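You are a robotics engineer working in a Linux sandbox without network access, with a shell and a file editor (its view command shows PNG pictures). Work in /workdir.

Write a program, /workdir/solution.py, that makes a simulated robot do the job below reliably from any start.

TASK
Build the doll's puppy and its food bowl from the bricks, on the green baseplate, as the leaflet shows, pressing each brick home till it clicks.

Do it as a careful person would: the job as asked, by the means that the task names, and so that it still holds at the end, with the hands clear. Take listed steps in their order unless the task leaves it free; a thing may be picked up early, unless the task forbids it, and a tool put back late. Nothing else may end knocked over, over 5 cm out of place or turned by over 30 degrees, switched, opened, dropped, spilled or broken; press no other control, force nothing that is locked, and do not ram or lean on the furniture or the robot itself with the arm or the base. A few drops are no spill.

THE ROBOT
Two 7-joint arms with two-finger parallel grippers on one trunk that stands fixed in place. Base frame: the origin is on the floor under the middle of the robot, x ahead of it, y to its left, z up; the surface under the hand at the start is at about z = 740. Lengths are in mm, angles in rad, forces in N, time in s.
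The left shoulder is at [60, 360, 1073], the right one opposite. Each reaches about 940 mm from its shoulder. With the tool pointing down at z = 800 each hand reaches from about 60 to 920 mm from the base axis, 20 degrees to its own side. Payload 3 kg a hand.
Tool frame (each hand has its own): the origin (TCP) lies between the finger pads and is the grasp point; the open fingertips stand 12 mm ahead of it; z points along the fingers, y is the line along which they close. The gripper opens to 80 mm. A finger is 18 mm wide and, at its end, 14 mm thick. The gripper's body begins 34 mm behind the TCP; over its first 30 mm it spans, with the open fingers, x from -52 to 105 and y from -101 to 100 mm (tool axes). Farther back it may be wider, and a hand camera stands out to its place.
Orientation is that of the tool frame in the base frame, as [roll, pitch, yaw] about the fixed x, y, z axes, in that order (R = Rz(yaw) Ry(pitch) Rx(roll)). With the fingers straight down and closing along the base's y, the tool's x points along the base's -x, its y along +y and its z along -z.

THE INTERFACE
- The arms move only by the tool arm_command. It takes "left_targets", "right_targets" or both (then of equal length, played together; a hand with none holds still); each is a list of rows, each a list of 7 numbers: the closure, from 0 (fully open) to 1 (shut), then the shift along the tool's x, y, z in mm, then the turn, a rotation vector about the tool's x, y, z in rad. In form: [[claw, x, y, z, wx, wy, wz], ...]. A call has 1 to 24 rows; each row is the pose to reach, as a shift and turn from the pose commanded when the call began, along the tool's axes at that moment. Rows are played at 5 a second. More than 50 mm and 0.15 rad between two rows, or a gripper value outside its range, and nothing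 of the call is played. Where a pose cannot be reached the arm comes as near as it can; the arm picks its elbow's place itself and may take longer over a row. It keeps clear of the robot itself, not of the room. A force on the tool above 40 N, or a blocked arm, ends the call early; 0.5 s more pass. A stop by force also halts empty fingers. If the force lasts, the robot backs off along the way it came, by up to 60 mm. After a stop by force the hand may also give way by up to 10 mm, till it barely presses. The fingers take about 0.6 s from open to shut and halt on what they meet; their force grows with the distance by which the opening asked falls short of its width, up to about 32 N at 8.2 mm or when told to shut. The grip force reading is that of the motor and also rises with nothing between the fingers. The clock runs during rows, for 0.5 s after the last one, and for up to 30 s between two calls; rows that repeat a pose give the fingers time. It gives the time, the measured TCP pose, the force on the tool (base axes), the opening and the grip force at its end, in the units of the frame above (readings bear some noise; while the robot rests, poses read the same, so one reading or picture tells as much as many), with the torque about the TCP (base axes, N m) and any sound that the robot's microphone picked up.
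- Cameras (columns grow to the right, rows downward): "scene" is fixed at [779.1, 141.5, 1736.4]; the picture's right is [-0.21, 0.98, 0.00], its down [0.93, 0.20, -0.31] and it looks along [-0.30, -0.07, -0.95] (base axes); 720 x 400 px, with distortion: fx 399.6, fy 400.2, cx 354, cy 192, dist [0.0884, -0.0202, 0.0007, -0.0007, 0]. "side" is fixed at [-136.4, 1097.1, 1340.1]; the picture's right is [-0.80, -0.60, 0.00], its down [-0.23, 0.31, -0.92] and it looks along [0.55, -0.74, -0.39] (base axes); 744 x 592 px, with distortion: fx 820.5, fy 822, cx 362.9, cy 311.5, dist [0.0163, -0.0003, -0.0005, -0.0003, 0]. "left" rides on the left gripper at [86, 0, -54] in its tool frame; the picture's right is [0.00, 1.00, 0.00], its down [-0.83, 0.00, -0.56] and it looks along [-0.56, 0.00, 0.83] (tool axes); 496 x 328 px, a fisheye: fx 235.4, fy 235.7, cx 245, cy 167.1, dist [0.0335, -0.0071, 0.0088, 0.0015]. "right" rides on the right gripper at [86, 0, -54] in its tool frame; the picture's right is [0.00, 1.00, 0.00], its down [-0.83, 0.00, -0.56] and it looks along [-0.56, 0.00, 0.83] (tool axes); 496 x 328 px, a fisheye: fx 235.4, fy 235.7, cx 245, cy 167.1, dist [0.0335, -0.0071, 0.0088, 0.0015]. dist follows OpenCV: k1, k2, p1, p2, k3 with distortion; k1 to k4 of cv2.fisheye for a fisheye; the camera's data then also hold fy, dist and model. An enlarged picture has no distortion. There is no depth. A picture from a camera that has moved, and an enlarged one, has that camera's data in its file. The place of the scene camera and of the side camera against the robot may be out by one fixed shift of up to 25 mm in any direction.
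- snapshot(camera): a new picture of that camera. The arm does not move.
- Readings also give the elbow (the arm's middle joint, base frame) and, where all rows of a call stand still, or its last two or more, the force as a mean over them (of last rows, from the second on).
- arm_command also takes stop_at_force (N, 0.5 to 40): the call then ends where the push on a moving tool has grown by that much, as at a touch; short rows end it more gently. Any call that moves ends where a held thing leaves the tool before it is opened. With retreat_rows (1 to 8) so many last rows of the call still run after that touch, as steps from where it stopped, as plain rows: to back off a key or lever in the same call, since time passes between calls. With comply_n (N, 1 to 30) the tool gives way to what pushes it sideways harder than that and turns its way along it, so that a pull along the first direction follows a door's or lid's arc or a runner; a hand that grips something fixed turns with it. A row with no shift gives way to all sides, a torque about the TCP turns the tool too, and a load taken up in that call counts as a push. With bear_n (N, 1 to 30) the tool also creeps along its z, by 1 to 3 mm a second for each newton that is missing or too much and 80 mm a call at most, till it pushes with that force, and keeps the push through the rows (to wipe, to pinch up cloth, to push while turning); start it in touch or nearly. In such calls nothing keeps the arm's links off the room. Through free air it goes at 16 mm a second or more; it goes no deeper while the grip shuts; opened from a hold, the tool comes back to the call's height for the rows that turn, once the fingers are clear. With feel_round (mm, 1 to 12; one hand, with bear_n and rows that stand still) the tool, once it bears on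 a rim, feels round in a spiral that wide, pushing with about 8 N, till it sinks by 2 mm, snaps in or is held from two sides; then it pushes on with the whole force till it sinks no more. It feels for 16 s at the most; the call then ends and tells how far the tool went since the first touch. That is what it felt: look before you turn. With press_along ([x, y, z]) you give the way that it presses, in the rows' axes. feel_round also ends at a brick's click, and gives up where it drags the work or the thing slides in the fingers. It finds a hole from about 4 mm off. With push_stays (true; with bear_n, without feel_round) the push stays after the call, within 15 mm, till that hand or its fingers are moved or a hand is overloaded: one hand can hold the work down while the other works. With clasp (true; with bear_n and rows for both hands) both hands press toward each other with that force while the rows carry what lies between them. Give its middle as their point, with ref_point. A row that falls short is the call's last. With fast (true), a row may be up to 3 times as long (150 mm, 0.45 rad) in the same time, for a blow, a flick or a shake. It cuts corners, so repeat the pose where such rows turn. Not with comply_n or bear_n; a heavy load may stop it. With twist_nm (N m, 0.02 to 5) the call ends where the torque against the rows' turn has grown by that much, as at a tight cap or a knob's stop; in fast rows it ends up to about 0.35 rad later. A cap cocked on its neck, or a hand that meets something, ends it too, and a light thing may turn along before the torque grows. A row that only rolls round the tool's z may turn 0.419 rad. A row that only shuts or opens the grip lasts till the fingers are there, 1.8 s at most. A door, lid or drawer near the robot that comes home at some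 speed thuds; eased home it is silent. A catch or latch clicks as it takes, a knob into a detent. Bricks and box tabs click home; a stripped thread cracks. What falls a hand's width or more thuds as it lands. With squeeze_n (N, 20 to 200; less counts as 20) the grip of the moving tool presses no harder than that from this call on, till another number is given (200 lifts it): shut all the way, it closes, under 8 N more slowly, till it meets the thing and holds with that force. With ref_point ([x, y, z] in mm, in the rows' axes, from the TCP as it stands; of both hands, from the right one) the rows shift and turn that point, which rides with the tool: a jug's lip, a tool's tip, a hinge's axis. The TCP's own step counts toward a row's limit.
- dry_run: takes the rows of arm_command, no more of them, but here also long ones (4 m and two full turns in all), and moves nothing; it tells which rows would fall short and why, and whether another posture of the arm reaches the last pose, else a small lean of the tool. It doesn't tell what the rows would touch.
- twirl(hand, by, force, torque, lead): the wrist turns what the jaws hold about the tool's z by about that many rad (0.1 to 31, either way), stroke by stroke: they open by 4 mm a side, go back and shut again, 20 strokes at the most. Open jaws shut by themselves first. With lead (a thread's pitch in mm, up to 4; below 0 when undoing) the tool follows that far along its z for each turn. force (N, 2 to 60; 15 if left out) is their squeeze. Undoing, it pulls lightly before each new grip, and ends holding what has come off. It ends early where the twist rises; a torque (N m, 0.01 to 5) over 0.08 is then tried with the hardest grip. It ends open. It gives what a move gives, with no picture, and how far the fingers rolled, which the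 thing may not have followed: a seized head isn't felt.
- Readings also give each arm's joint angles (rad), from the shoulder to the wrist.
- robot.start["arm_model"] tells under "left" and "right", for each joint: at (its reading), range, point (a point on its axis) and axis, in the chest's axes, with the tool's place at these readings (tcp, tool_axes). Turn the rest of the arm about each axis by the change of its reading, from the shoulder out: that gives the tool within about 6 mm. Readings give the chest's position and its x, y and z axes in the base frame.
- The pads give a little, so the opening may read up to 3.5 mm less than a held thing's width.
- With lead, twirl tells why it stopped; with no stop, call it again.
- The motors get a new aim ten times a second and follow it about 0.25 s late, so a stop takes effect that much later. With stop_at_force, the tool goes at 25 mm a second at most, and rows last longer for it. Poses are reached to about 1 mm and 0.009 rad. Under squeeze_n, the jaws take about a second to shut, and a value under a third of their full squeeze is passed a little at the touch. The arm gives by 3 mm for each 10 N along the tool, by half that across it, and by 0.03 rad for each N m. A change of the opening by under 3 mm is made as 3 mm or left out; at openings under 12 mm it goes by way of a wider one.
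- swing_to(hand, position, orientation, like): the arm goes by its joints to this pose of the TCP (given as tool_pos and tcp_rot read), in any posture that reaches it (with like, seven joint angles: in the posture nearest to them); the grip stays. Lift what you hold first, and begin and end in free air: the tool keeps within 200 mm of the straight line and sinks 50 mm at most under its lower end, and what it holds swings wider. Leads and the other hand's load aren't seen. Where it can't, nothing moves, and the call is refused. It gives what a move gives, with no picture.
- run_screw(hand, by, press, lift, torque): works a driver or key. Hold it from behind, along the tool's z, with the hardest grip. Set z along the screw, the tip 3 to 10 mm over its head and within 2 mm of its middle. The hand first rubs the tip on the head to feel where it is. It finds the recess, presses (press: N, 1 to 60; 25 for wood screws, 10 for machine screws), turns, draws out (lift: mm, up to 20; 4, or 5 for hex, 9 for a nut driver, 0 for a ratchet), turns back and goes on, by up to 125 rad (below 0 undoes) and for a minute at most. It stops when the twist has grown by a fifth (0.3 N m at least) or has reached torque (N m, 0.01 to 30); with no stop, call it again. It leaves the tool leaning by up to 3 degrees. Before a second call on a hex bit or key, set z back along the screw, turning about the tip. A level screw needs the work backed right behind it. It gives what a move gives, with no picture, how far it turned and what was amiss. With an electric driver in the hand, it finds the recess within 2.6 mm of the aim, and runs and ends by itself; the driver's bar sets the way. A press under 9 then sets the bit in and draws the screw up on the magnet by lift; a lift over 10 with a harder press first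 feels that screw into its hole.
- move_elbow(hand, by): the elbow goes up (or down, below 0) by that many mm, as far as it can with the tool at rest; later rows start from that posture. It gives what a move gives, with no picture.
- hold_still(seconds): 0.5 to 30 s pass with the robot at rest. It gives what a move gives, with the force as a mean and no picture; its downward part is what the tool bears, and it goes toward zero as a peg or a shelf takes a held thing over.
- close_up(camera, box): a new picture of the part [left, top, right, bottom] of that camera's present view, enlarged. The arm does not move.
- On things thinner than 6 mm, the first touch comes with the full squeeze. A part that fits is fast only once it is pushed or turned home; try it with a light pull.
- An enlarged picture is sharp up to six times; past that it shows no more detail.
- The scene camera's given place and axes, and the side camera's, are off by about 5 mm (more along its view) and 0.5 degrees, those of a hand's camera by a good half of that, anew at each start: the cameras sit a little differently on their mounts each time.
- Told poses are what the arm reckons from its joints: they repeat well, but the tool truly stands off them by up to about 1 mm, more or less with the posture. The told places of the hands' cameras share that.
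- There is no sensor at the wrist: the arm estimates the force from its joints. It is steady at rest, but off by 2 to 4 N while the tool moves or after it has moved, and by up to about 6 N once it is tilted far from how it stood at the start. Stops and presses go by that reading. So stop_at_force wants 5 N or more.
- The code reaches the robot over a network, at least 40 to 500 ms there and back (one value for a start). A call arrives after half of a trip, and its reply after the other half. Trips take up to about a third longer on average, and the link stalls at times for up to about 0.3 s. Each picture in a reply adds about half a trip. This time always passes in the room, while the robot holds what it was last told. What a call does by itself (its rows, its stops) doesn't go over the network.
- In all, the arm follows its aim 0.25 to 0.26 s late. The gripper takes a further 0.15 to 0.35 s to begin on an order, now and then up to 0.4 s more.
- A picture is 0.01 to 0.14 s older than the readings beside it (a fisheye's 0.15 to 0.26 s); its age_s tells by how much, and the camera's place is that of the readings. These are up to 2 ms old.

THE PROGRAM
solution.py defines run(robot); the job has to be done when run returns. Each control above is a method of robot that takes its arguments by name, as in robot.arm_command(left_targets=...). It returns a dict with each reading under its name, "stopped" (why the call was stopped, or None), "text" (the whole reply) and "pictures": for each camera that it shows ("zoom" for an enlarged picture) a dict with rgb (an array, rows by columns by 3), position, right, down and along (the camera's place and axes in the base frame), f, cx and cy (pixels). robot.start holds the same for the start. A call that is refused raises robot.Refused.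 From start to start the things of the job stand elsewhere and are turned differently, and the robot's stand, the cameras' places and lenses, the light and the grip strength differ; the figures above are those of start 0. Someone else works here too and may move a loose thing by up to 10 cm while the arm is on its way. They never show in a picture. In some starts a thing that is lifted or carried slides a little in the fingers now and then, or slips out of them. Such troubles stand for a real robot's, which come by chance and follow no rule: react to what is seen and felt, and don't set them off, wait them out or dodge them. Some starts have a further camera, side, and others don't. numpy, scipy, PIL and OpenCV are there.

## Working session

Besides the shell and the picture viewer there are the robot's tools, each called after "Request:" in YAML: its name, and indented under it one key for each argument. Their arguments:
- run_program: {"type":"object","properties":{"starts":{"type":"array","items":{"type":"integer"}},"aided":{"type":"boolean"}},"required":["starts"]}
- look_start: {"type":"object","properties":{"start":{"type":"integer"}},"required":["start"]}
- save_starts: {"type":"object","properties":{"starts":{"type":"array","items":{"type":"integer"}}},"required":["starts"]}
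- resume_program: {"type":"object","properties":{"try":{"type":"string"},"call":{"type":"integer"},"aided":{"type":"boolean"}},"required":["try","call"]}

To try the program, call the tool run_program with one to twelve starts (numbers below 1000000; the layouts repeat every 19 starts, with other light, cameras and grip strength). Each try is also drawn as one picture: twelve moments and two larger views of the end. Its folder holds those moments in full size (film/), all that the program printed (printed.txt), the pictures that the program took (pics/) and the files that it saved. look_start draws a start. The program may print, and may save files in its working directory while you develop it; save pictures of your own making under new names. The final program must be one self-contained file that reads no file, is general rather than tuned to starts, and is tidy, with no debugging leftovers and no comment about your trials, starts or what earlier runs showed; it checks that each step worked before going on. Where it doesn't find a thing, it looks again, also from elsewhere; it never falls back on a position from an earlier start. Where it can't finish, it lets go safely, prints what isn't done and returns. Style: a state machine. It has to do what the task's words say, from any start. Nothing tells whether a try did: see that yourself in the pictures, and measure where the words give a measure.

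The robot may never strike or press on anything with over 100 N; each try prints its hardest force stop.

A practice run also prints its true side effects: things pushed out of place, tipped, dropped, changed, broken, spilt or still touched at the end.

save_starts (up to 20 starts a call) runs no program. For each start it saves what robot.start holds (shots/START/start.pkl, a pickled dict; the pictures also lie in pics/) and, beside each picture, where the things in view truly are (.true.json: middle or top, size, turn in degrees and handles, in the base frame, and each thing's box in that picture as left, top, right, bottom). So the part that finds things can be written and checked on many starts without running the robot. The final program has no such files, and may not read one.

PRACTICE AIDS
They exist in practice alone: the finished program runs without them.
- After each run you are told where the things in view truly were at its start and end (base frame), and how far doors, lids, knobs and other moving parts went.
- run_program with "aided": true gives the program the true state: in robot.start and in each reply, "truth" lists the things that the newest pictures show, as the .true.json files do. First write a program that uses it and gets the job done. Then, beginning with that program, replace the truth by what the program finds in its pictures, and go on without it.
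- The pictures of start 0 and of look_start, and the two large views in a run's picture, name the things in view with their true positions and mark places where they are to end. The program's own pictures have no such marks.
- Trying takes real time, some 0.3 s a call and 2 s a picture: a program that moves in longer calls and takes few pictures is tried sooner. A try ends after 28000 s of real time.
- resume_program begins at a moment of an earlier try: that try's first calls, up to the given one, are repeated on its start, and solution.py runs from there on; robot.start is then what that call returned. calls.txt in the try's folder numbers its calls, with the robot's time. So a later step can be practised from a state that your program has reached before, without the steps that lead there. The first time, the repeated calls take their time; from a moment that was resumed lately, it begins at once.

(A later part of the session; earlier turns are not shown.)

Request:
run_program:
  starts: [38,39,40,41,42,43,44,45,46,47,48,71]

```text
start 38: the program ran to its end; ended at 911 s after 704 calls; force stops 0; side effects: none; picture: runs/036_start38/film.png
truly, at the start (base frame, mm): green base plate middle [515.0, -1.0, 745.0], turned -92.0 degrees; white two-by-two brick middle [478.0, -201.0, 752.0], turned -103.0 degrees; white two-by-two brick middle [554.0, 225.0, 752.0], turned -82.0 degrees; orange two-by-two brick middle [575.0, 158.0, 752.0], turned 146.0 degrees; orange two-by-two brick middle [628.0, -25.0, 752.0], turned 45.0 degrees; blue two-by-two brick middle [697.0, 10.0, 752.0], turned 172.0 degrees; yellow two-by-two building tile middle [678.0, -105.0, 743.0], turned 102.0 degrees; white two-by-six building plate middle [660.0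, 362.0, 745.0], turned -41.0 degrees; orange two-by-four brick middle [568.0, -157.0, 752.0], turned 1.0 degrees; white two-by-two brick middle [426.0, -96.0, 752.0], turned -166.0 degrees; brown two-by-two building tile middle [531.0, 363.0, 743.0], turned 177.0 degrees; orange two-by-two sloped brick middle [515.0, 282.0, 752.0], turned -138.0 degrees; red two-by-two building plate middle [400.0, 18.0, 745.0], turned -73.0 degrees; white two-by-three brick middle [708.0, 95.0, 752.0], turned -91.0 degrees; orange two-by-four building plate middle [453.0, 204.0, 745.0], turned -159.0 degrees; black one-by-two building tile middle [712.0, 473.0, 743.0], turned 57.0 degrees
truly, at the end (base frame, mm): green base plate middle [517.0, 2.0, 745.0], turned -91.0 degrees; white two-by-two brick middle [516.0, -14.0, 758.0], turned -1.0 degrees; white two-by-two brick middle [516.0, -14.0, 803.0], turned -91.0 degrees; orange two-by-two brick middle [517.0, 50.0, 777.0], turned -1.0 degrees; orange two-by-two brick middle [517.0, -14.0, 854.0], turned -91.0 degrees; blue two-by-two brick middle [483.0, -61.0, 758.0], turned -1.0 degrees; yellow two-by-two building tile middle [483.0, -61.0, 769.0], turned 179.0 degrees; white two-by-six building plate middle [517.0, 18.0, 790.0], turned -91.0 degrees; orange two-by-four brick middle [517.0, 34.0, 803.0], turned 89.0 degrees; white two-by-two brick middle [517.0, 50.0, 758.0], turned -1.0 degrees; brown two-by-two building tile middle [517.0, 18.0, 814.0], turned 89.0 degrees; orange two-by-two sloped brick middle [517.0, 50.0, 822.0], turned -91.0 degrees; red two-by-two building plate middle [516.0, -14.0, 816.0], turned 179.0 degrees; white two-by-three brick middle [516.0, -22.0, 829.0], turned 89.0 degrees; orange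 two-by-four building plate middle [517.0, -14.0, 841.0], turned 179.0 degrees; black one-by-two building tile middle [516.0, -38.0, 839.0], turned -1.0 degrees
approach: the right hand was stopped in row 15 (right hand): the held thing left the tool; the commanded pose is now the measured one

start 39: the program ran to its end; ended at 1060 s after 724 calls; force stops 0; side effects: none; picture: runs/036_start39/film.png
truly, at the start (base frame, mm): green base plate middle [701.0, -99.0, 745.0], turned -91.0 degrees; white two-by-two brick middle [799.0, -195.0, 752.0], turned 95.0 degrees; white two-by-two brick middle [712.0, 384.0, 752.0], turned -94.0 degrees; orange two-by-two brick middle [590.0, 120.0, 752.0], turned -29.0 degrees; orange two-by-two brick middle [578.0, -89.0, 752.0], turned -51.0 degrees; blue two-by-two brick middle [615.0, 187.0, 752.0], turned 84.0 degrees; yellow two-by-two building tile middle [669.0, -218.0, 743.0], turned 57.0 degrees; white two-by-six building plate middle [789.0, 24.0, 745.0], turned 87.0 degrees; orange two-by-four brick middle [555.0, -386.0, 752.0], turned -165.0 degrees; white two-by-two brick middle [586.0, -229.0, 752.0], turned 7.0 degrees; brown two-by-two building tile middle [781.0, 309.0, 743.0], turned -21.0 degrees; orange two-by-two sloped brick middle [724.0, 151.0, 752.0], turned 95.0 degrees; red two-by-two building plate middle [503.0, 145.0, 745.0], turned 179.0 degrees; white two-by-three brick middle [712.0, 57.0, 752.0], turned -175.0 degrees; orange two-by-four building plate middle [505.0, -200.0, 745.0], turned 173.0 degrees; black one-by-two building tile middle [640.0, 53.0, 743.0], turned 41.0 degrees
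truly, at the end (base frame, mm): green base plate middle [698.0, -97.0, 745.0], turned -90.0 degrees; white two-by-two brick middle [698.0, -113.0, 758.0], turned 0.0 degrees; white two-by-two brick middle [698.0, -113.0, 803.0], turned -180.0 degrees; orange two-by-two brick middle [698.0, -113.0, 854.0], turned 90.0 degrees; orange two-by-two brick middle [698.0, -113.0, 777.0], turned 90.0 degrees; blue two-by-two brick middle [666.0, -161.0, 758.0], turned 0.0 degrees; yellow two-by-two building tile middle [666.0, -161.0, 769.0], turned -180.0 degrees; white two-by-six building plate middle [698.0, -81.0, 790.0], turned 90.0 degrees; orange two-by-four brick middle [698.0, -65.0, 803.0], turned -90.0 degrees; white two-by-two brick middle [698.0, -49.0, 758.0], turned -90.0 degrees; brown two-by-two building tile middle [698.0, -81.0, 814.0], turned -90.0 degrees; orange two-by-two sloped brick middle [698.0, -49.0, 822.0], turned -90.0 degrees; red two-by-two building plate middle [698.0, -113.0, 816.0], turned -180.0 degrees; white two-by-three brick middle [698.0, -121.0, 829.0], turned 90.0 degrees; orange two-by-four building plate middle [698.0, -113.0, 841.0], turned -180.0 degrees; black one-by-two building tile middle [698.0, -137.0, 839.0], turned -180.0 degrees
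approach: the left hand was stopped in row 16 (left hand): the held thing left the tool; the commanded pose is now the measured one
approach: the left hand was stopped in row 16 (left hand): the held thing left the tool; the commanded pose is now the measured one
reach: the brown 1x2 brick is not where it was

start 40: the program did not end by itself; ended at 33 s after 38 calls; force stops 0; side effects: none; picture: runs/036_start40/film.png
truly, at the start (base frame, mm): green base plate middle [711.0, 8.0, 745.0], turned -90.0 degrees; white two-by-two brick middle [771.0, -171.0, 752.0], turned 79.0 degrees; white two-by-two brick middle [856.0, 62.0, 752.0], turned 59.0 degrees; orange two-by-two brick middle [536.0, 121.0, 752.0], turned -6.0 degrees; orange two-by-two brick middle [645.0, -354.0, 752.0], turned 25.0 degrees; blue two-by-two brick middle [781.0, 398.0, 752.0], turned 140.0 degrees; yellow two-by-two building tile middle [667.0, -114.0, 743.0], turned 8.0 degrees; white two-by-six building plate middle [717.0, 308.0, 745.0], turned 63.0 degrees; orange two-by-four brick middle [587.0, -282.0, 752.0], turned 122.0 degrees; white two-by-two brick middle [861.0, -340.0, 752.0], turned 163.0 degrees; brown two-by-two building tile middle [590.0, 309.0, 743.0], turned 139.0 degrees; orange two-by-two sloped brick middle [802.0, 146.0, 752.0], turned 32.0 degrees; red two-by-two building plate middle [608.0, -53.0, 745.0], turned 5.0 degrees; white two-by-three brick middle [539.0, 38.0, 752.0], turned -88.0 degrees; orange two-by-four building plate middle [835.0, -36.0, 745.0], turned 29.0 degrees; black one-by-two building tile middle [617.0, 211.0, 743.0], turned -18.0 degrees
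truly, at the end (base frame, mm): green base plate middle [711.0, 8.0, 745.0], turned -90.0 degrees; white two-by-two brick middle [771.0, -171.0, 752.0], turned 79.0 degrees; white two-by-two brick middle [856.0, 62.0, 752.0], turned 59.0 degrees; orange two-by-two brick middle [536.0, 121.0, 752.0], turned -6.0 degrees; orange two-by-two brick middle [645.0, -354.0, 752.0], turned 25.0 degrees; blue two-by-two brick middle [781.0, 398.0, 752.0], turned 140.0 degrees; yellow two-by-two building tile middle [667.0, -114.0, 743.0], turned 8.0 degrees; white two-by-six building plate middle [717.0, 308.0, 745.0], turned 63.0 degrees; orange two-by-four brick middle [587.0, -282.0, 752.0], turned 122.0 degrees; white two-by-two brick middle [861.0, -340.0, 752.0], turned 163.0 degrees; brown two-by-two building tile middle [590.0, 309.0, 743.0], turned 139.0 degrees; orange two-by-two sloped brick middle [802.0, 146.0, 752.0], turned 32.0 degrees; red two-by-two building plate middle [608.0, -53.0, 745.0], turned 5.0 degrees; white two-by-three brick middle [539.0, 38.0, 752.0], turned -88.0 degrees; orange two-by-four building plate middle [835.0, -36.0, 745.0], turned 29.0 degrees; black one-by-two building tile middle [617.0, 211.0, 743.0], turned -18.0 degrees

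start 41: the program ran to its end; ended at 1242 s after 861 calls; force stops 0; side effects: none; picture: runs/036_start41/film.png
truly, at the start (base frame, mm): green base plate middle [561.0, 52.0, 745.0], turned -89.0 degrees; white two-by-two brick middle [616.0, -233.0, 752.0], turned 124.0 degrees; white two-by-two brick middle [600.0, 183.0, 752.0], turned 162.0 degrees; orange two-by-two brick middle [521.0, 326.0, 752.0], turned -83.0 degrees; orange two-by-two brick middle [467.0, -295.0, 752.0], turned 120.0 degrees; blue two-by-two brick middle [411.0, 144.0, 752.0], turned 130.0 degrees; yellow two-by-two building tile middle [393.0, 79.0, 743.0], turned 33.0 degrees; white two-by-six building plate middle [590.0, 417.0, 745.0], turned 50.0 degrees; orange two-by-four brick middle [466.0, -165.0, 752.0], turned 170.0 degrees; white two-by-two brick middle [428.0, -25.0, 752.0], turned 88.0 degrees; brown two-by-two building tile middle [537.0, 210.0, 743.0], turned -69.0 degrees; orange two-by-two sloped brick middle [402.0, 260.0, 752.0], turned 163.0 degrees; red two-by-two building plate middle [457.0, -239.0, 745.0], turned -92.0 degrees; white two-by-three brick middle [364.0, 404.0, 752.0], turned -78.0 degrees; orange two-by-four building plate middle [654.0, -116.0, 745.0], turned -95.0 degrees; black one-by-two building tile middle [474.0, 254.0, 743.0], turned -171.0 degrees
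truly, at the end (base frame, mm): green base plate middle [558.0, 49.0, 745.0], turned -88.0 degrees; white two-by-two brick middle [558.0, 65.0, 758.0], turned -177.0 degrees; white two-by-two brick middle [558.0, 65.0, 803.0], turned -178.0 degrees; orange two-by-two brick middle [558.0, 65.0, 777.0], turned 3.0 degrees; orange two-by-two brick middle [558.0, 65.0, 854.0], turned -88.0 degrees; blue two-by-two brick middle [588.0, 114.0, 758.0], turned -178.0 degrees; yellow two-by-two building tile middle [588.0, 114.0, 769.0], turned 93.0 degrees; white two-by-six building plate middle [559.0, 33.0, 790.0], turned -88.0 degrees; orange two-by-four brick middle [560.0, 17.0, 803.0], turned -88.0 degrees; white two-by-two brick middle [560.0, 1.0, 758.0], turned -178.0 degrees; brown two-by-two building tile middle [559.0, 33.0, 814.0], turned -87.0 degrees; orange two-by-two sloped brick middle [561.0, 1.0, 822.0], turned 93.0 degrees; red two-by-two building plate middle [558.0, 65.0, 816.0], turned -88.0 degrees; white two-by-three brick middle [557.0, 73.0, 829.0], turned -88.0 degrees; orange two-by-four building plate middle [558.0, 65.0, 841.0], turned 2.0 degrees; black one-by-two building tile middle [557.0, 89.0, 839.0], turned -178.0 degrees
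align: the black 1x2 tile does not go in
reach: the orange 2x2 brick is not where it was
approach: the right hand was stopped in row 10 (right hand): the held thing left the tool; the commanded pose is now the measured one

start 42: the program ran to its end; ended at 959 s after 860 calls; force stops 0; side effects: none; picture: runs/036_start42/film.png
truly, at the start (base frame, mm): green base plate middle [664.0, -47.0, 745.0], turned -92.0 degrees; white two-by-two brick middle [528.0, -53.0, 752.0], turned -128.0 degrees; white two-by-two brick middle [567.0, 64.0, 752.0], turned 70.0 degrees; orange two-by-two brick middle [511.0, 23.0, 752.0], turned 180.0 degrees; orange two-by-two brick middle [686.0, -239.0, 752.0], turned -129.0 degrees; blue two-by-two brick middle [520.0, 220.0, 752.0], turned 164.0 degrees; yellow two-by-two building tile middle [752.0, -297.0, 743.0], turned 8.0 degrees; white two-by-six building plate middle [766.0, 362.0, 745.0], turned -158.0 degrees; orange two-by-four brick middle [582.0, -232.0, 752.0], turned -143.0 degrees; white two-by-two brick middle [536.0, -125.0, 752.0], turned -171.0 degrees; brown two-by-two building tile middle [854.0, 290.0, 743.0], turned 153.0 degrees; orange two-by-two sloped brick middle [606.0, 210.0, 752.0], turned -150.0 degrees; red two-by-two building plate middle [615.0, -371.0, 745.0], turned 129.0 degrees; white two-by-three brick middle [642.0, 273.0, 752.0], turned -30.0 degrees; orange two-by-four building plate middle [773.0, -72.0, 745.0], turned 7.0 degrees; black one-by-two building tile middle [510.0, 100.0, 743.0], turned -120.0 degrees
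truly, at the end (base frame, mm): green base plate middle [657.0, -45.0, 745.0], turned -92.0 degrees; white two-by-two brick middle [657.0, -61.0, 758.0], turned -2.0 degrees; white two-by-two brick middle [657.0, -61.0, 803.0], turned -2.0 degrees; orange two-by-two brick middle [657.0, -61.0, 777.0], turned -91.0 degrees; orange two-by-two brick middle [657.0, -61.0, 854.0], turned -1.0 degrees; blue two-by-two brick middle [623.0, -108.0, 758.0], turned -92.0 degrees; yellow two-by-two building tile middle [624.0, -108.0, 769.0], turned 179.0 degrees; white two-by-six building plate middle [658.0, -29.0, 790.0], turned 88.0 degrees; orange two-by-four brick middle [658.0, -13.0, 803.0], turned -92.0 degrees; white two-by-two brick middle [659.0, 3.0, 758.0], turned 88.0 degrees; brown two-by-two building tile middle [658.0, -29.0, 814.0], turned 88.0 degrees; orange two-by-two sloped brick middle [659.0, 3.0, 822.0], turned -92.0 degrees; red two-by-two building plate middle [657.0, -61.0, 816.0], turned 178.0 degrees; white two-by-three brick middle [657.0, -69.0, 828.0], turned -92.0 degrees; orange two-by-four building plate middle [657.0, -61.0, 867.0], turned -1.0 degrees; black one-by-two building tile middle [656.0, -85.0, 839.0], turned 179.0 degrees
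align: the black 1x2 tile does not go in

start 43: the program ran to its end; ended at 909 s after 704 calls; force stops 0; side effects: none; picture: runs/036_start43/film.png
truly, at the start (base frame, mm): green base plate middle [579.0, -84.0, 745.0], turned -92.0 degrees; white two-by-two brick middle [480.0, -321.0, 752.0], turned 12.0 degrees; white two-by-two brick middle [513.0, 110.0, 752.0], turned 133.0 degrees; orange two-by-two brick middle [700.0, -58.0, 752.0], turned 170.0 degrees; orange two-by-two brick middle [610.0, -325.0, 752.0], turned -112.0 degrees; blue two-by-two brick middle [723.0, 328.0, 752.0], turned 64.0 degrees; yellow two-by-two building tile middle [695.0, -308.0, 743.0], turned -28.0 degrees; white two-by-six building plate middle [666.0, 206.0, 745.0], turned -104.0 degrees; orange two-by-four brick middle [566.0, 49.0, 752.0], turned 14.0 degrees; white two-by-two brick middle [626.0, -426.0, 752.0], turned 161.0 degrees; brown two-by-two building tile middle [447.0, 167.0, 743.0], turned -165.0 degrees; orange two-by-two sloped brick middle [467.0, 19.0, 752.0], turned -146.0 degrees; red two-by-two building plate middle [520.0, -487.0, 745.0], turned 72.0 degrees; white two-by-three brick middle [583.0, -227.0, 752.0], turned 15.0 degrees; orange two-by-four building plate middle [720.0, -192.0, 745.0], turned -25.0 degrees; black one-by-two building tile middle [450.0, 85.0, 743.0], turned -3.0 degrees
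truly, at the end (base frame, mm): green base plate middle [575.0, -82.0, 745.0], turned -92.0 degrees; white two-by-two brick middle [577.0, -34.0, 758.0], turned 178.0 degrees; white two-by-two brick middle [574.0, -98.0, 758.0], turned -2.0 degrees; orange two-by-two brick middle [574.0, -98.0, 854.0], turned 88.0 degrees; orange two-by-two brick middle [574.0, -98.0, 777.0], turned -2.0 degrees; blue two-by-two brick middle [540.0, -145.0, 758.0], turned -92.0 degrees; yellow two-by-two building tile middle [540.0, -145.0, 769.0], turned 178.0 degrees; white two-by-six building plate middle [576.0, -66.0, 790.0], turned -92.0 degrees; orange two-by-four brick middle [576.0, -50.0, 803.0], turned -92.0 degrees; white two-by-two brick middle [574.0, -98.0, 803.0], turned 178.0 degrees; brown two-by-two building tile middle [576.0, -66.0, 814.0], turned 178.0 degrees; orange two-by-two sloped brick middle [577.0, -34.0, 822.0], turned -92.0 degrees; red two-by-two building plate middle [574.0, -98.0, 816.0], turned 88.0 degrees; white two-by-three brick middle [574.0, -106.0, 829.0], turned -92.0 degrees; orange two-by-four building plate middle [574.0, -98.0, 867.0], turned 178.0 degrees; black one-by-two building tile middle [573.0, -122.0, 839.0], turned -2.0 degrees
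reach: the white 2x2 brick is not where it was

start 44: the program did not end by itself; ended at 32 s after 38 calls; force stops 0; side effects: none; picture: runs/036_start44/film.png
truly, at the start (base frame, mm): green base plate middle [561.0, 52.0, 745.0], turned -89.0 degrees; white two-by-two brick middle [684.0, -121.0, 752.0], turned -3.0 degrees; white two-by-two brick middle [653.0, 372.0, 752.0], turned -144.0 degrees; orange two-by-two brick middle [535.0, 354.0, 752.0], turned 45.0 degrees; orange two-by-two brick middle [568.0, -201.0, 752.0], turned -146.0 degrees; blue two-by-two brick middle [441.0, 56.0, 752.0], turned 61.0 degrees; yellow two-by-two building tile middle [468.0, -37.0, 743.0], turned 84.0 degrees; white two-by-six building plate middle [628.0, 267.0, 745.0], turned -22.0 degrees; orange two-by-four brick middle [686.0, -36.0, 752.0], turned -65.0 degrees; white two-by-two brick middle [640.0, -219.0, 752.0], turned -44.0 degrees; brown two-by-two building tile middle [534.0, 237.0, 743.0], turned -123.0 degrees; orange two-by-two sloped brick middle [652.0, 53.0, 752.0], turned 140.0 degrees; red two-by-two building plate middle [450.0, 196.0, 745.0], turned 168.0 degrees; white two-by-three brick middle [508.0, 429.0, 752.0], turned 155.0 degrees; orange two-by-four building plate middle [418.0, -143.0, 745.0], turned -89.0 degrees; black one-by-two building tile middle [551.0, 180.0, 743.0], turned -71.0 degrees
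truly, at the end (base frame, mm): green base plate middle [561.0, 52.0, 745.0], turned -89.0 degrees; white two-by-two brick middle [684.0, -121.0, 752.0], turned -3.0 degrees; white two-by-two brick middle [653.0, 372.0, 752.0], turned -144.0 degrees; orange two-by-two brick middle [535.0, 354.0, 752.0], turned 45.0 degrees; orange two-by-two brick middle [568.0, -201.0, 752.0], turned -146.0 degrees; blue two-by-two brick middle [441.0, 56.0, 752.0], turned 61.0 degrees; yellow two-by-two building tile middle [468.0, -37.0, 743.0], turned 84.0 degrees; white two-by-six building plate middle [628.0, 267.0, 745.0], turned -22.0 degrees; orange two-by-four brick middle [686.0, -36.0, 752.0], turned -65.0 degrees; white two-by-two brick middle [640.0, -219.0, 752.0], turned -44.0 degrees; brown two-by-two building tile middle [534.0, 237.0, 743.0], turned -123.0 degrees; orange two-by-two sloped brick middle [652.0, 53.0, 752.0], turned 140.0 degrees; red two-by-two building plate middle [450.0, 196.0, 745.0], turned 168.0 degrees; white two-by-three brick middle [508.0, 429.0, 752.0], turned 155.0 degrees; orange two-by-four building plate middle [418.0, -143.0, 745.0], turned -89.0 degrees; black one-by-two building tile middle [551.0, 180.0, 743.0], turned -71.0 degrees

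start 45: the program ran to its end; ended at 820 s after 685 calls; force stops 0; side effects: none; picture: runs/036_start45/film.png
truly, at the start (base frame, mm): green base plate middle [667.0, 80.0, 745.0], turned 91.0 degrees; white two-by-two brick middle [423.0, 1.0, 752.0], turned 27.0 degrees; white two-by-two brick middle [581.0, 165.0, 752.0], turned 90.0 degrees; orange two-by-two brick middle [712.0, 253.0, 752.0], turned 151.0 degrees; orange two-by-two brick middle [580.0, -103.0, 752.0], turned -102.0 degrees; blue two-by-two brick middle [548.0, 97.0, 752.0], turned 118.0 degrees; yellow two-by-two building tile middle [450.0, -224.0, 743.0], turned 179.0 degrees; white two-by-six building plate middle [450.0, 272.0, 745.0], turned -56.0 degrees; orange two-by-four brick middle [597.0, -218.0, 752.0], turned -97.0 degrees; white two-by-two brick middle [566.0, -45.0, 752.0], turned 93.0 degrees; brown two-by-two building tile middle [563.0, 253.0, 743.0], turned 15.0 degrees; orange two-by-two sloped brick middle [842.0, 315.0, 752.0], turned 121.0 degrees; red two-by-two building plate middle [657.0, -72.0, 745.0], turned 139.0 degrees; white two-by-three brick middle [611.0, 415.0, 752.0], turned -47.0 degrees; orange two-by-four building plate middle [472.0, -148.0, 745.0], turned 74.0 degrees; black one-by-two building tile middle [643.0, 252.0, 743.0], turned 138.0 degrees
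truly, at the end (base frame, mm): green base plate middle [669.0, 75.0, 745.0], turned 89.0 degrees; white two-by-two brick middle [669.0, 91.0, 803.0], turned 90.0 degrees; white two-by-two brick middle [668.0, 27.0, 758.0], turned 89.0 degrees; orange two-by-two brick middle [669.0, 91.0, 854.0], turned 180.0 degrees; orange two-by-two brick middle [668.0, 27.0, 777.0], turned -91.0 degrees; blue two-by-two brick middle [701.0, 138.0, 758.0], turned 180.0 degrees; yellow two-by-two building tile middle [701.0, 138.0, 769.0], turned -90.0 degrees; white two-by-six building plate middle [669.0, 59.0, 790.0], turned -90.0 degrees; orange two-by-four brick middle [668.0, 43.0, 803.0], turned -90.0 degrees; white two-by-two brick middle [669.0, 91.0, 758.0], turned 179.0 degrees; brown two-by-two building tile middle [669.0, 59.0, 814.0], turned 0.0 degrees; orange two-by-two sloped brick middle [668.0, 27.0, 822.0], turned 90.0 degrees; red two-by-two building plate middle [669.0, 91.0, 816.0], turned 180.0 degrees; white two-by-three brick middle [669.0, 99.0, 829.0], turned -90.0 degrees; orange two-by-four building plate middle [669.0, 91.0, 841.0], turned 180.0 degrees; black one-by-two building tile middle [669.0, 115.0, 839.0], turned 179.0 degrees

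start 46: the program ran to its end; ended at 1221 s after 714 calls; force stops 0; side effects: none; picture: runs/036_start46/film.png
truly, at the start (base frame, mm): green base plate middle [703.0, 174.0, 745.0], turned 174.0 degrees; white two-by-two brick middle [572.0, -162.0, 752.0], turned 76.0 degrees; white two-by-two brick middle [614.0, 272.0, 752.0], turned 71.0 degrees; orange two-by-two brick middle [584.0, 94.0, 752.0], turned -164.0 degrees; orange two-by-two brick middle [496.0, 85.0, 752.0], turned 109.0 degrees; blue two-by-two brick middle [735.0, 449.0, 752.0], turned 46.0 degrees; yellow two-by-two building tile middle [586.0, -330.0, 743.0], turned -126.0 degrees; white two-by-six building plate middle [622.0, 441.0, 745.0], turned 148.0 degrees; orange two-by-four brick middle [853.0, -199.0, 752.0], turned -73.0 degrees; white two-by-two brick middle [575.0, -58.0, 752.0], turned 156.0 degrees; brown two-by-two building tile middle [694.0, 334.0, 743.0], turned -16.0 degrees; orange two-by-two sloped brick middle [532.0, 374.0, 752.0], turned 126.0 degrees; red two-by-two building plate middle [666.0, -204.0, 745.0], turned 168.0 degrees; white two-by-three brick middle [615.0, 31.0, 752.0], turned -160.0 degrees; orange two-by-four building plate middle [691.0, -66.0, 745.0], turned -162.0 degrees; black one-by-two building tile middle [672.0, 271.0, 743.0], turned 126.0 degrees
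truly, at the end (base frame, mm): green base plate middle [697.0, 175.0, 745.0], turned 174.0 degrees; white two-by-two brick middle [682.0, 177.0, 803.0], turned 174.0 degrees; white two-by-two brick middle [745.0, 171.0, 758.0], turned 84.0 degrees; orange two-by-two brick middle [682.0, 177.0, 777.0], turned -96.0 degrees; orange two-by-two brick middle [745.0, 171.0, 777.0], turned 174.0 degrees; blue two-by-two brick middle [637.0, 214.0, 758.0], turned 174.0 degrees; yellow two-by-two building tile middle [637.0, 214.0, 769.0], turned -6.0 degrees; white two-by-six building plate middle [713.0, 174.0, 790.0], turned 174.0 degrees; orange two-by-four brick middle [729.0, 172.0, 803.0], turned -6.0 degrees; white two-by-two brick middle [682.0, 177.0, 758.0], turned -96.0 degrees; brown two-by-two building tile middle [714.0, 174.0, 814.0], turned -6.0 degrees; orange two-by-two sloped brick middle [745.0, 171.0, 822.0], turned 174.0 degrees; red two-by-two building plate middle [682.0, 177.0, 816.0], turned -6.0 degrees; white two-by-three brick middle [674.0, 178.0, 829.0], turned -6.0 degrees; orange two-by-four building plate middle [682.0, 177.0, 841.0], turned 84.0 degrees; black one-by-two building tile middle [658.0, 179.0, 840.0], turned 84.0 degrees

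start 47: the program ran to its end; ended at 964 s after 688 calls; force stops 0; side effects: none; picture: runs/036_start47/film.png
truly, at the start (base frame, mm): green base plate middle [620.0, 115.0, 745.0], turned 8.0 degrees; white two-by-two brick middle [718.0, -218.0, 752.0], turned 48.0 degrees; white two-by-two brick middle [612.0, 299.0, 752.0], turned -117.0 degrees; orange two-by-two brick middle [681.0, 267.0, 752.0], turned -10.0 degrees; orange two-by-two brick middle [567.0, -80.0, 752.0], turned 83.0 degrees; blue two-by-two brick middle [673.0, -57.0, 752.0], turned 39.0 degrees; yellow two-by-two building tile middle [497.0, 61.0, 743.0], turned 113.0 degrees; white two-by-six building plate middle [742.0, 313.0, 745.0], turned -91.0 degrees; orange two-by-four brick middle [724.0, -132.0, 752.0], turned -58.0 degrees; white two-by-two brick middle [781.0, -35.0, 752.0], turned -74.0 degrees; brown two-by-two building tile middle [540.0, 490.0, 743.0], turned -84.0 degrees; orange two-by-two sloped brick middle [766.0, 146.0, 752.0], turned -87.0 degrees; red two-by-two building plate middle [505.0, -285.0, 745.0], turned 179.0 degrees; white two-by-three brick middle [647.0, 21.0, 752.0], turned 179.0 degrees; orange two-by-four building plate middle [769.0, 71.0, 745.0], turned -103.0 degrees; black one-by-two building tile middle [492.0, 337.0, 743.0], turned 25.0 degrees
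truly, at the end (base frame, mm): green base plate middle [619.0, 112.0, 745.0], turned 7.0 degrees; white two-by-two brick middle [603.0, 110.0, 758.0], turned -173.0 degrees; white two-by-two brick middle [667.0, 118.0, 758.0], turned -83.0 degrees; orange two-by-two brick middle [667.0, 118.0, 777.0], turned 7.0 degrees; orange two-by-two brick middle [603.0, 110.0, 777.0], turned -173.0 degrees; blue two-by-two brick middle [552.0, 135.0, 758.0], turned -173.0 degrees; yellow two-by-two building tile middle [552.0, 135.0, 769.0], turned -83.0 degrees; white two-by-six building plate middle [635.0, 113.0, 790.0], turned 7.0 degrees; orange two-by-four brick middle [651.0, 115.0, 803.0], turned 7.0 degrees; white two-by-two brick middle [603.0, 109.0, 803.0], turned 97.0 degrees; brown two-by-two building tile middle [635.0, 113.0, 814.0], turned 7.0 degrees; orange two-by-two sloped brick middle [667.0, 117.0, 822.0], turned -173.0 degrees; red two-by-two building plate middle [603.0, 109.0, 816.0], turned -83.0 degrees; white two-by-three brick middle [595.0, 108.0, 829.0], turned -173.0 degrees; orange two-by-four building plate middle [603.0, 109.0, 841.0], turned 97.0 degrees; black one-by-two building tile middle [580.0, 106.0, 839.0], turned 97.0 degrees

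start 48: the program ran to its end; ended at 914 s after 733 calls; force stops 0; side effects: none; picture: runs/036_start48/film.png
truly, at the start (base frame, mm): green base plate middle [536.0, -84.0, 745.0], turned 166.0 degrees; white two-by-two brick middle [664.0, -91.0, 752.0], turned 108.0 degrees; white two-by-two brick middle [562.0, 366.0, 752.0], turned -131.0 degrees; orange two-by-two brick middle [636.0, 87.0, 752.0], turned -145.0 degrees; orange two-by-two brick middle [480.0, -365.0, 752.0], turned 31.0 degrees; blue two-by-two brick middle [687.0, 169.0, 752.0], turned 0.0 degrees; yellow two-by-two building tile middle [540.0, -262.0, 743.0], turned 120.0 degrees; white two-by-six building plate middle [511.0, 281.0, 745.0], turned 144.0 degrees; orange two-by-four brick middle [447.0, -211.0, 752.0], turned 160.0 degrees; white two-by-two brick middle [695.0, -281.0, 752.0], turned 163.0 degrees; brown two-by-two building tile middle [500.0, 199.0, 743.0], turned -40.0 degrees; orange two-by-two sloped brick middle [463.0, 38.0, 752.0], turned 7.0 degrees; red two-by-two building plate middle [403.0, -101.0, 745.0], turned -83.0 degrees; white two-by-three brick middle [557.0, 35.0, 752.0], turned 10.0 degrees; orange two-by-four building plate middle [635.0, -398.0, 745.0], turned -38.0 degrees; black one-by-two building tile middle [500.0, 131.0, 743.0], turned -100.0 degrees
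truly, at the end (base frame, mm): green base plate middle [535.0, -83.0, 745.0], turned 167.0 degrees; white two-by-two brick middle [582.0, -94.0, 758.0], turned -103.0 degrees; white two-by-two brick middle [520.0, -80.0, 803.0], turned -103.0 degrees; orange two-by-two brick middle [520.0, -80.0, 854.0], turned -103.0 degrees; orange two-by-two brick middle [582.0, -94.0, 777.0], turned 167.0 degrees; blue two-by-two brick middle [481.0, -38.0, 758.0], turned 167.0 degrees; yellow two-by-two building tile middle [481.0, -38.0, 769.0], turned -103.0 degrees; white two-by-six building plate middle [551.0, -87.0, 790.0], turned 167.0 degrees; orange two-by-four brick middle [567.0, -91.0, 803.0], turned 167.0 degrees; white two-by-two brick middle [520.0, -80.0, 758.0], turned -103.0 degrees; brown two-by-two building tile middle [551.0, -87.0, 814.0], turned -13.0 degrees; orange two-by-two sloped brick middle [582.0, -95.0, 822.0], turned 167.0 degrees; red two-by-two building plate middle [520.0, -80.0, 816.0], turned 77.0 degrees; white two-by-three brick middle [512.0, -78.0, 829.0], turned -13.0 degrees; orange two-by-four building plate middle [520.0, -80.0, 867.0], turned 77.0 degrees; black one-by-two building tile middle [497.0, -74.0, 839.0], turned -103.0 degrees

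start 71: the program ran to its end; ended at 818 s after 725 calls; force stops 0; side effects: none; picture: runs/036_start71/film.png
truly, at the start (base frame, mm): green base plate middle [546.0, 91.0, 745.0], turned -93.0 degrees; white two-by-two brick middle [474.0, -192.0, 752.0], turned -168.0 degrees; white two-by-two brick middle [451.0, 446.0, 752.0], turned -169.0 degrees; orange two-by-two brick middle [523.0, 492.0, 752.0], turned -134.0 degrees; orange two-by-two brick middle [537.0, -249.0, 752.0], turned -94.0 degrees; blue two-by-two brick middle [492.0, 298.0, 752.0], turned -126.0 degrees; yellow two-by-two building tile middle [449.0, -73.0, 743.0], turned -70.0 degrees; white two-by-six building plate middle [699.0, 335.0, 745.0], turned -163.0 degrees; orange two-by-four brick middle [388.0, -22.0, 752.0], turned -80.0 degrees; white two-by-two brick middle [429.0, -278.0, 752.0], turned -111.0 degrees; brown two-by-two building tile middle [654.0, 410.0, 743.0], turned 172.0 degrees; orange two-by-two sloped brick middle [599.0, 414.0, 752.0], turned 122.0 degrees; red two-by-two building plate middle [645.0, 139.0, 745.0], turned 38.0 degrees; white two-by-three brick middle [589.0, 309.0, 752.0], turned 164.0 degrees; orange two-by-four building plate middle [537.0, -98.0, 745.0], turned -4.0 degrees; black one-by-two building tile middle [443.0, 80.0, 743.0], turned 98.0 degrees
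truly, at the end (base frame, mm): green base plate middle [547.0, 90.0, 745.0], turned -92.0 degrees; white two-by-two brick middle [547.0, 106.0, 758.0], turned -92.0 degrees; white two-by-two brick middle [547.0, 106.0, 803.0], turned 178.0 degrees; orange two-by-two brick middle [547.0, 106.0, 854.0], turned -92.0 degrees; orange two-by-two brick middle [547.0, 106.0, 777.0], turned -2.0 degrees; blue two-by-two brick middle [581.0, 153.0, 758.0], turned -92.0 degrees; yellow two-by-two building tile middle [581.0, 153.0, 769.0], turned 178.0 degrees; white two-by-six building plate middle [546.0, 74.0, 790.0], turned 88.0 degrees; orange two-by-four brick middle [545.0, 58.0, 803.0], turned -92.0 degrees; white two-by-two brick middle [545.0, 42.0, 758.0], turned -92.0 degrees; brown two-by-two building tile middle [546.0, 74.0, 814.0], turned 88.0 degrees; orange two-by-two sloped brick middle [545.0, 42.0, 822.0], turned 88.0 degrees; red two-by-two building plate middle [547.0, 106.0, 816.0], turned 88.0 degrees; white two-by-three brick middle [547.0, 114.0, 829.0], turned 88.0 degrees; orange two-by-four building plate middle [547.0, 106.0, 841.0], turned -2.0 degrees; black one-by-two building tile middle [548.0, 130.0, 839.0], turned -2.0 degrees
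approach: the left hand was stopped in row 11 (left hand): the held thing left the tool; the commanded pose is now the measured one
```

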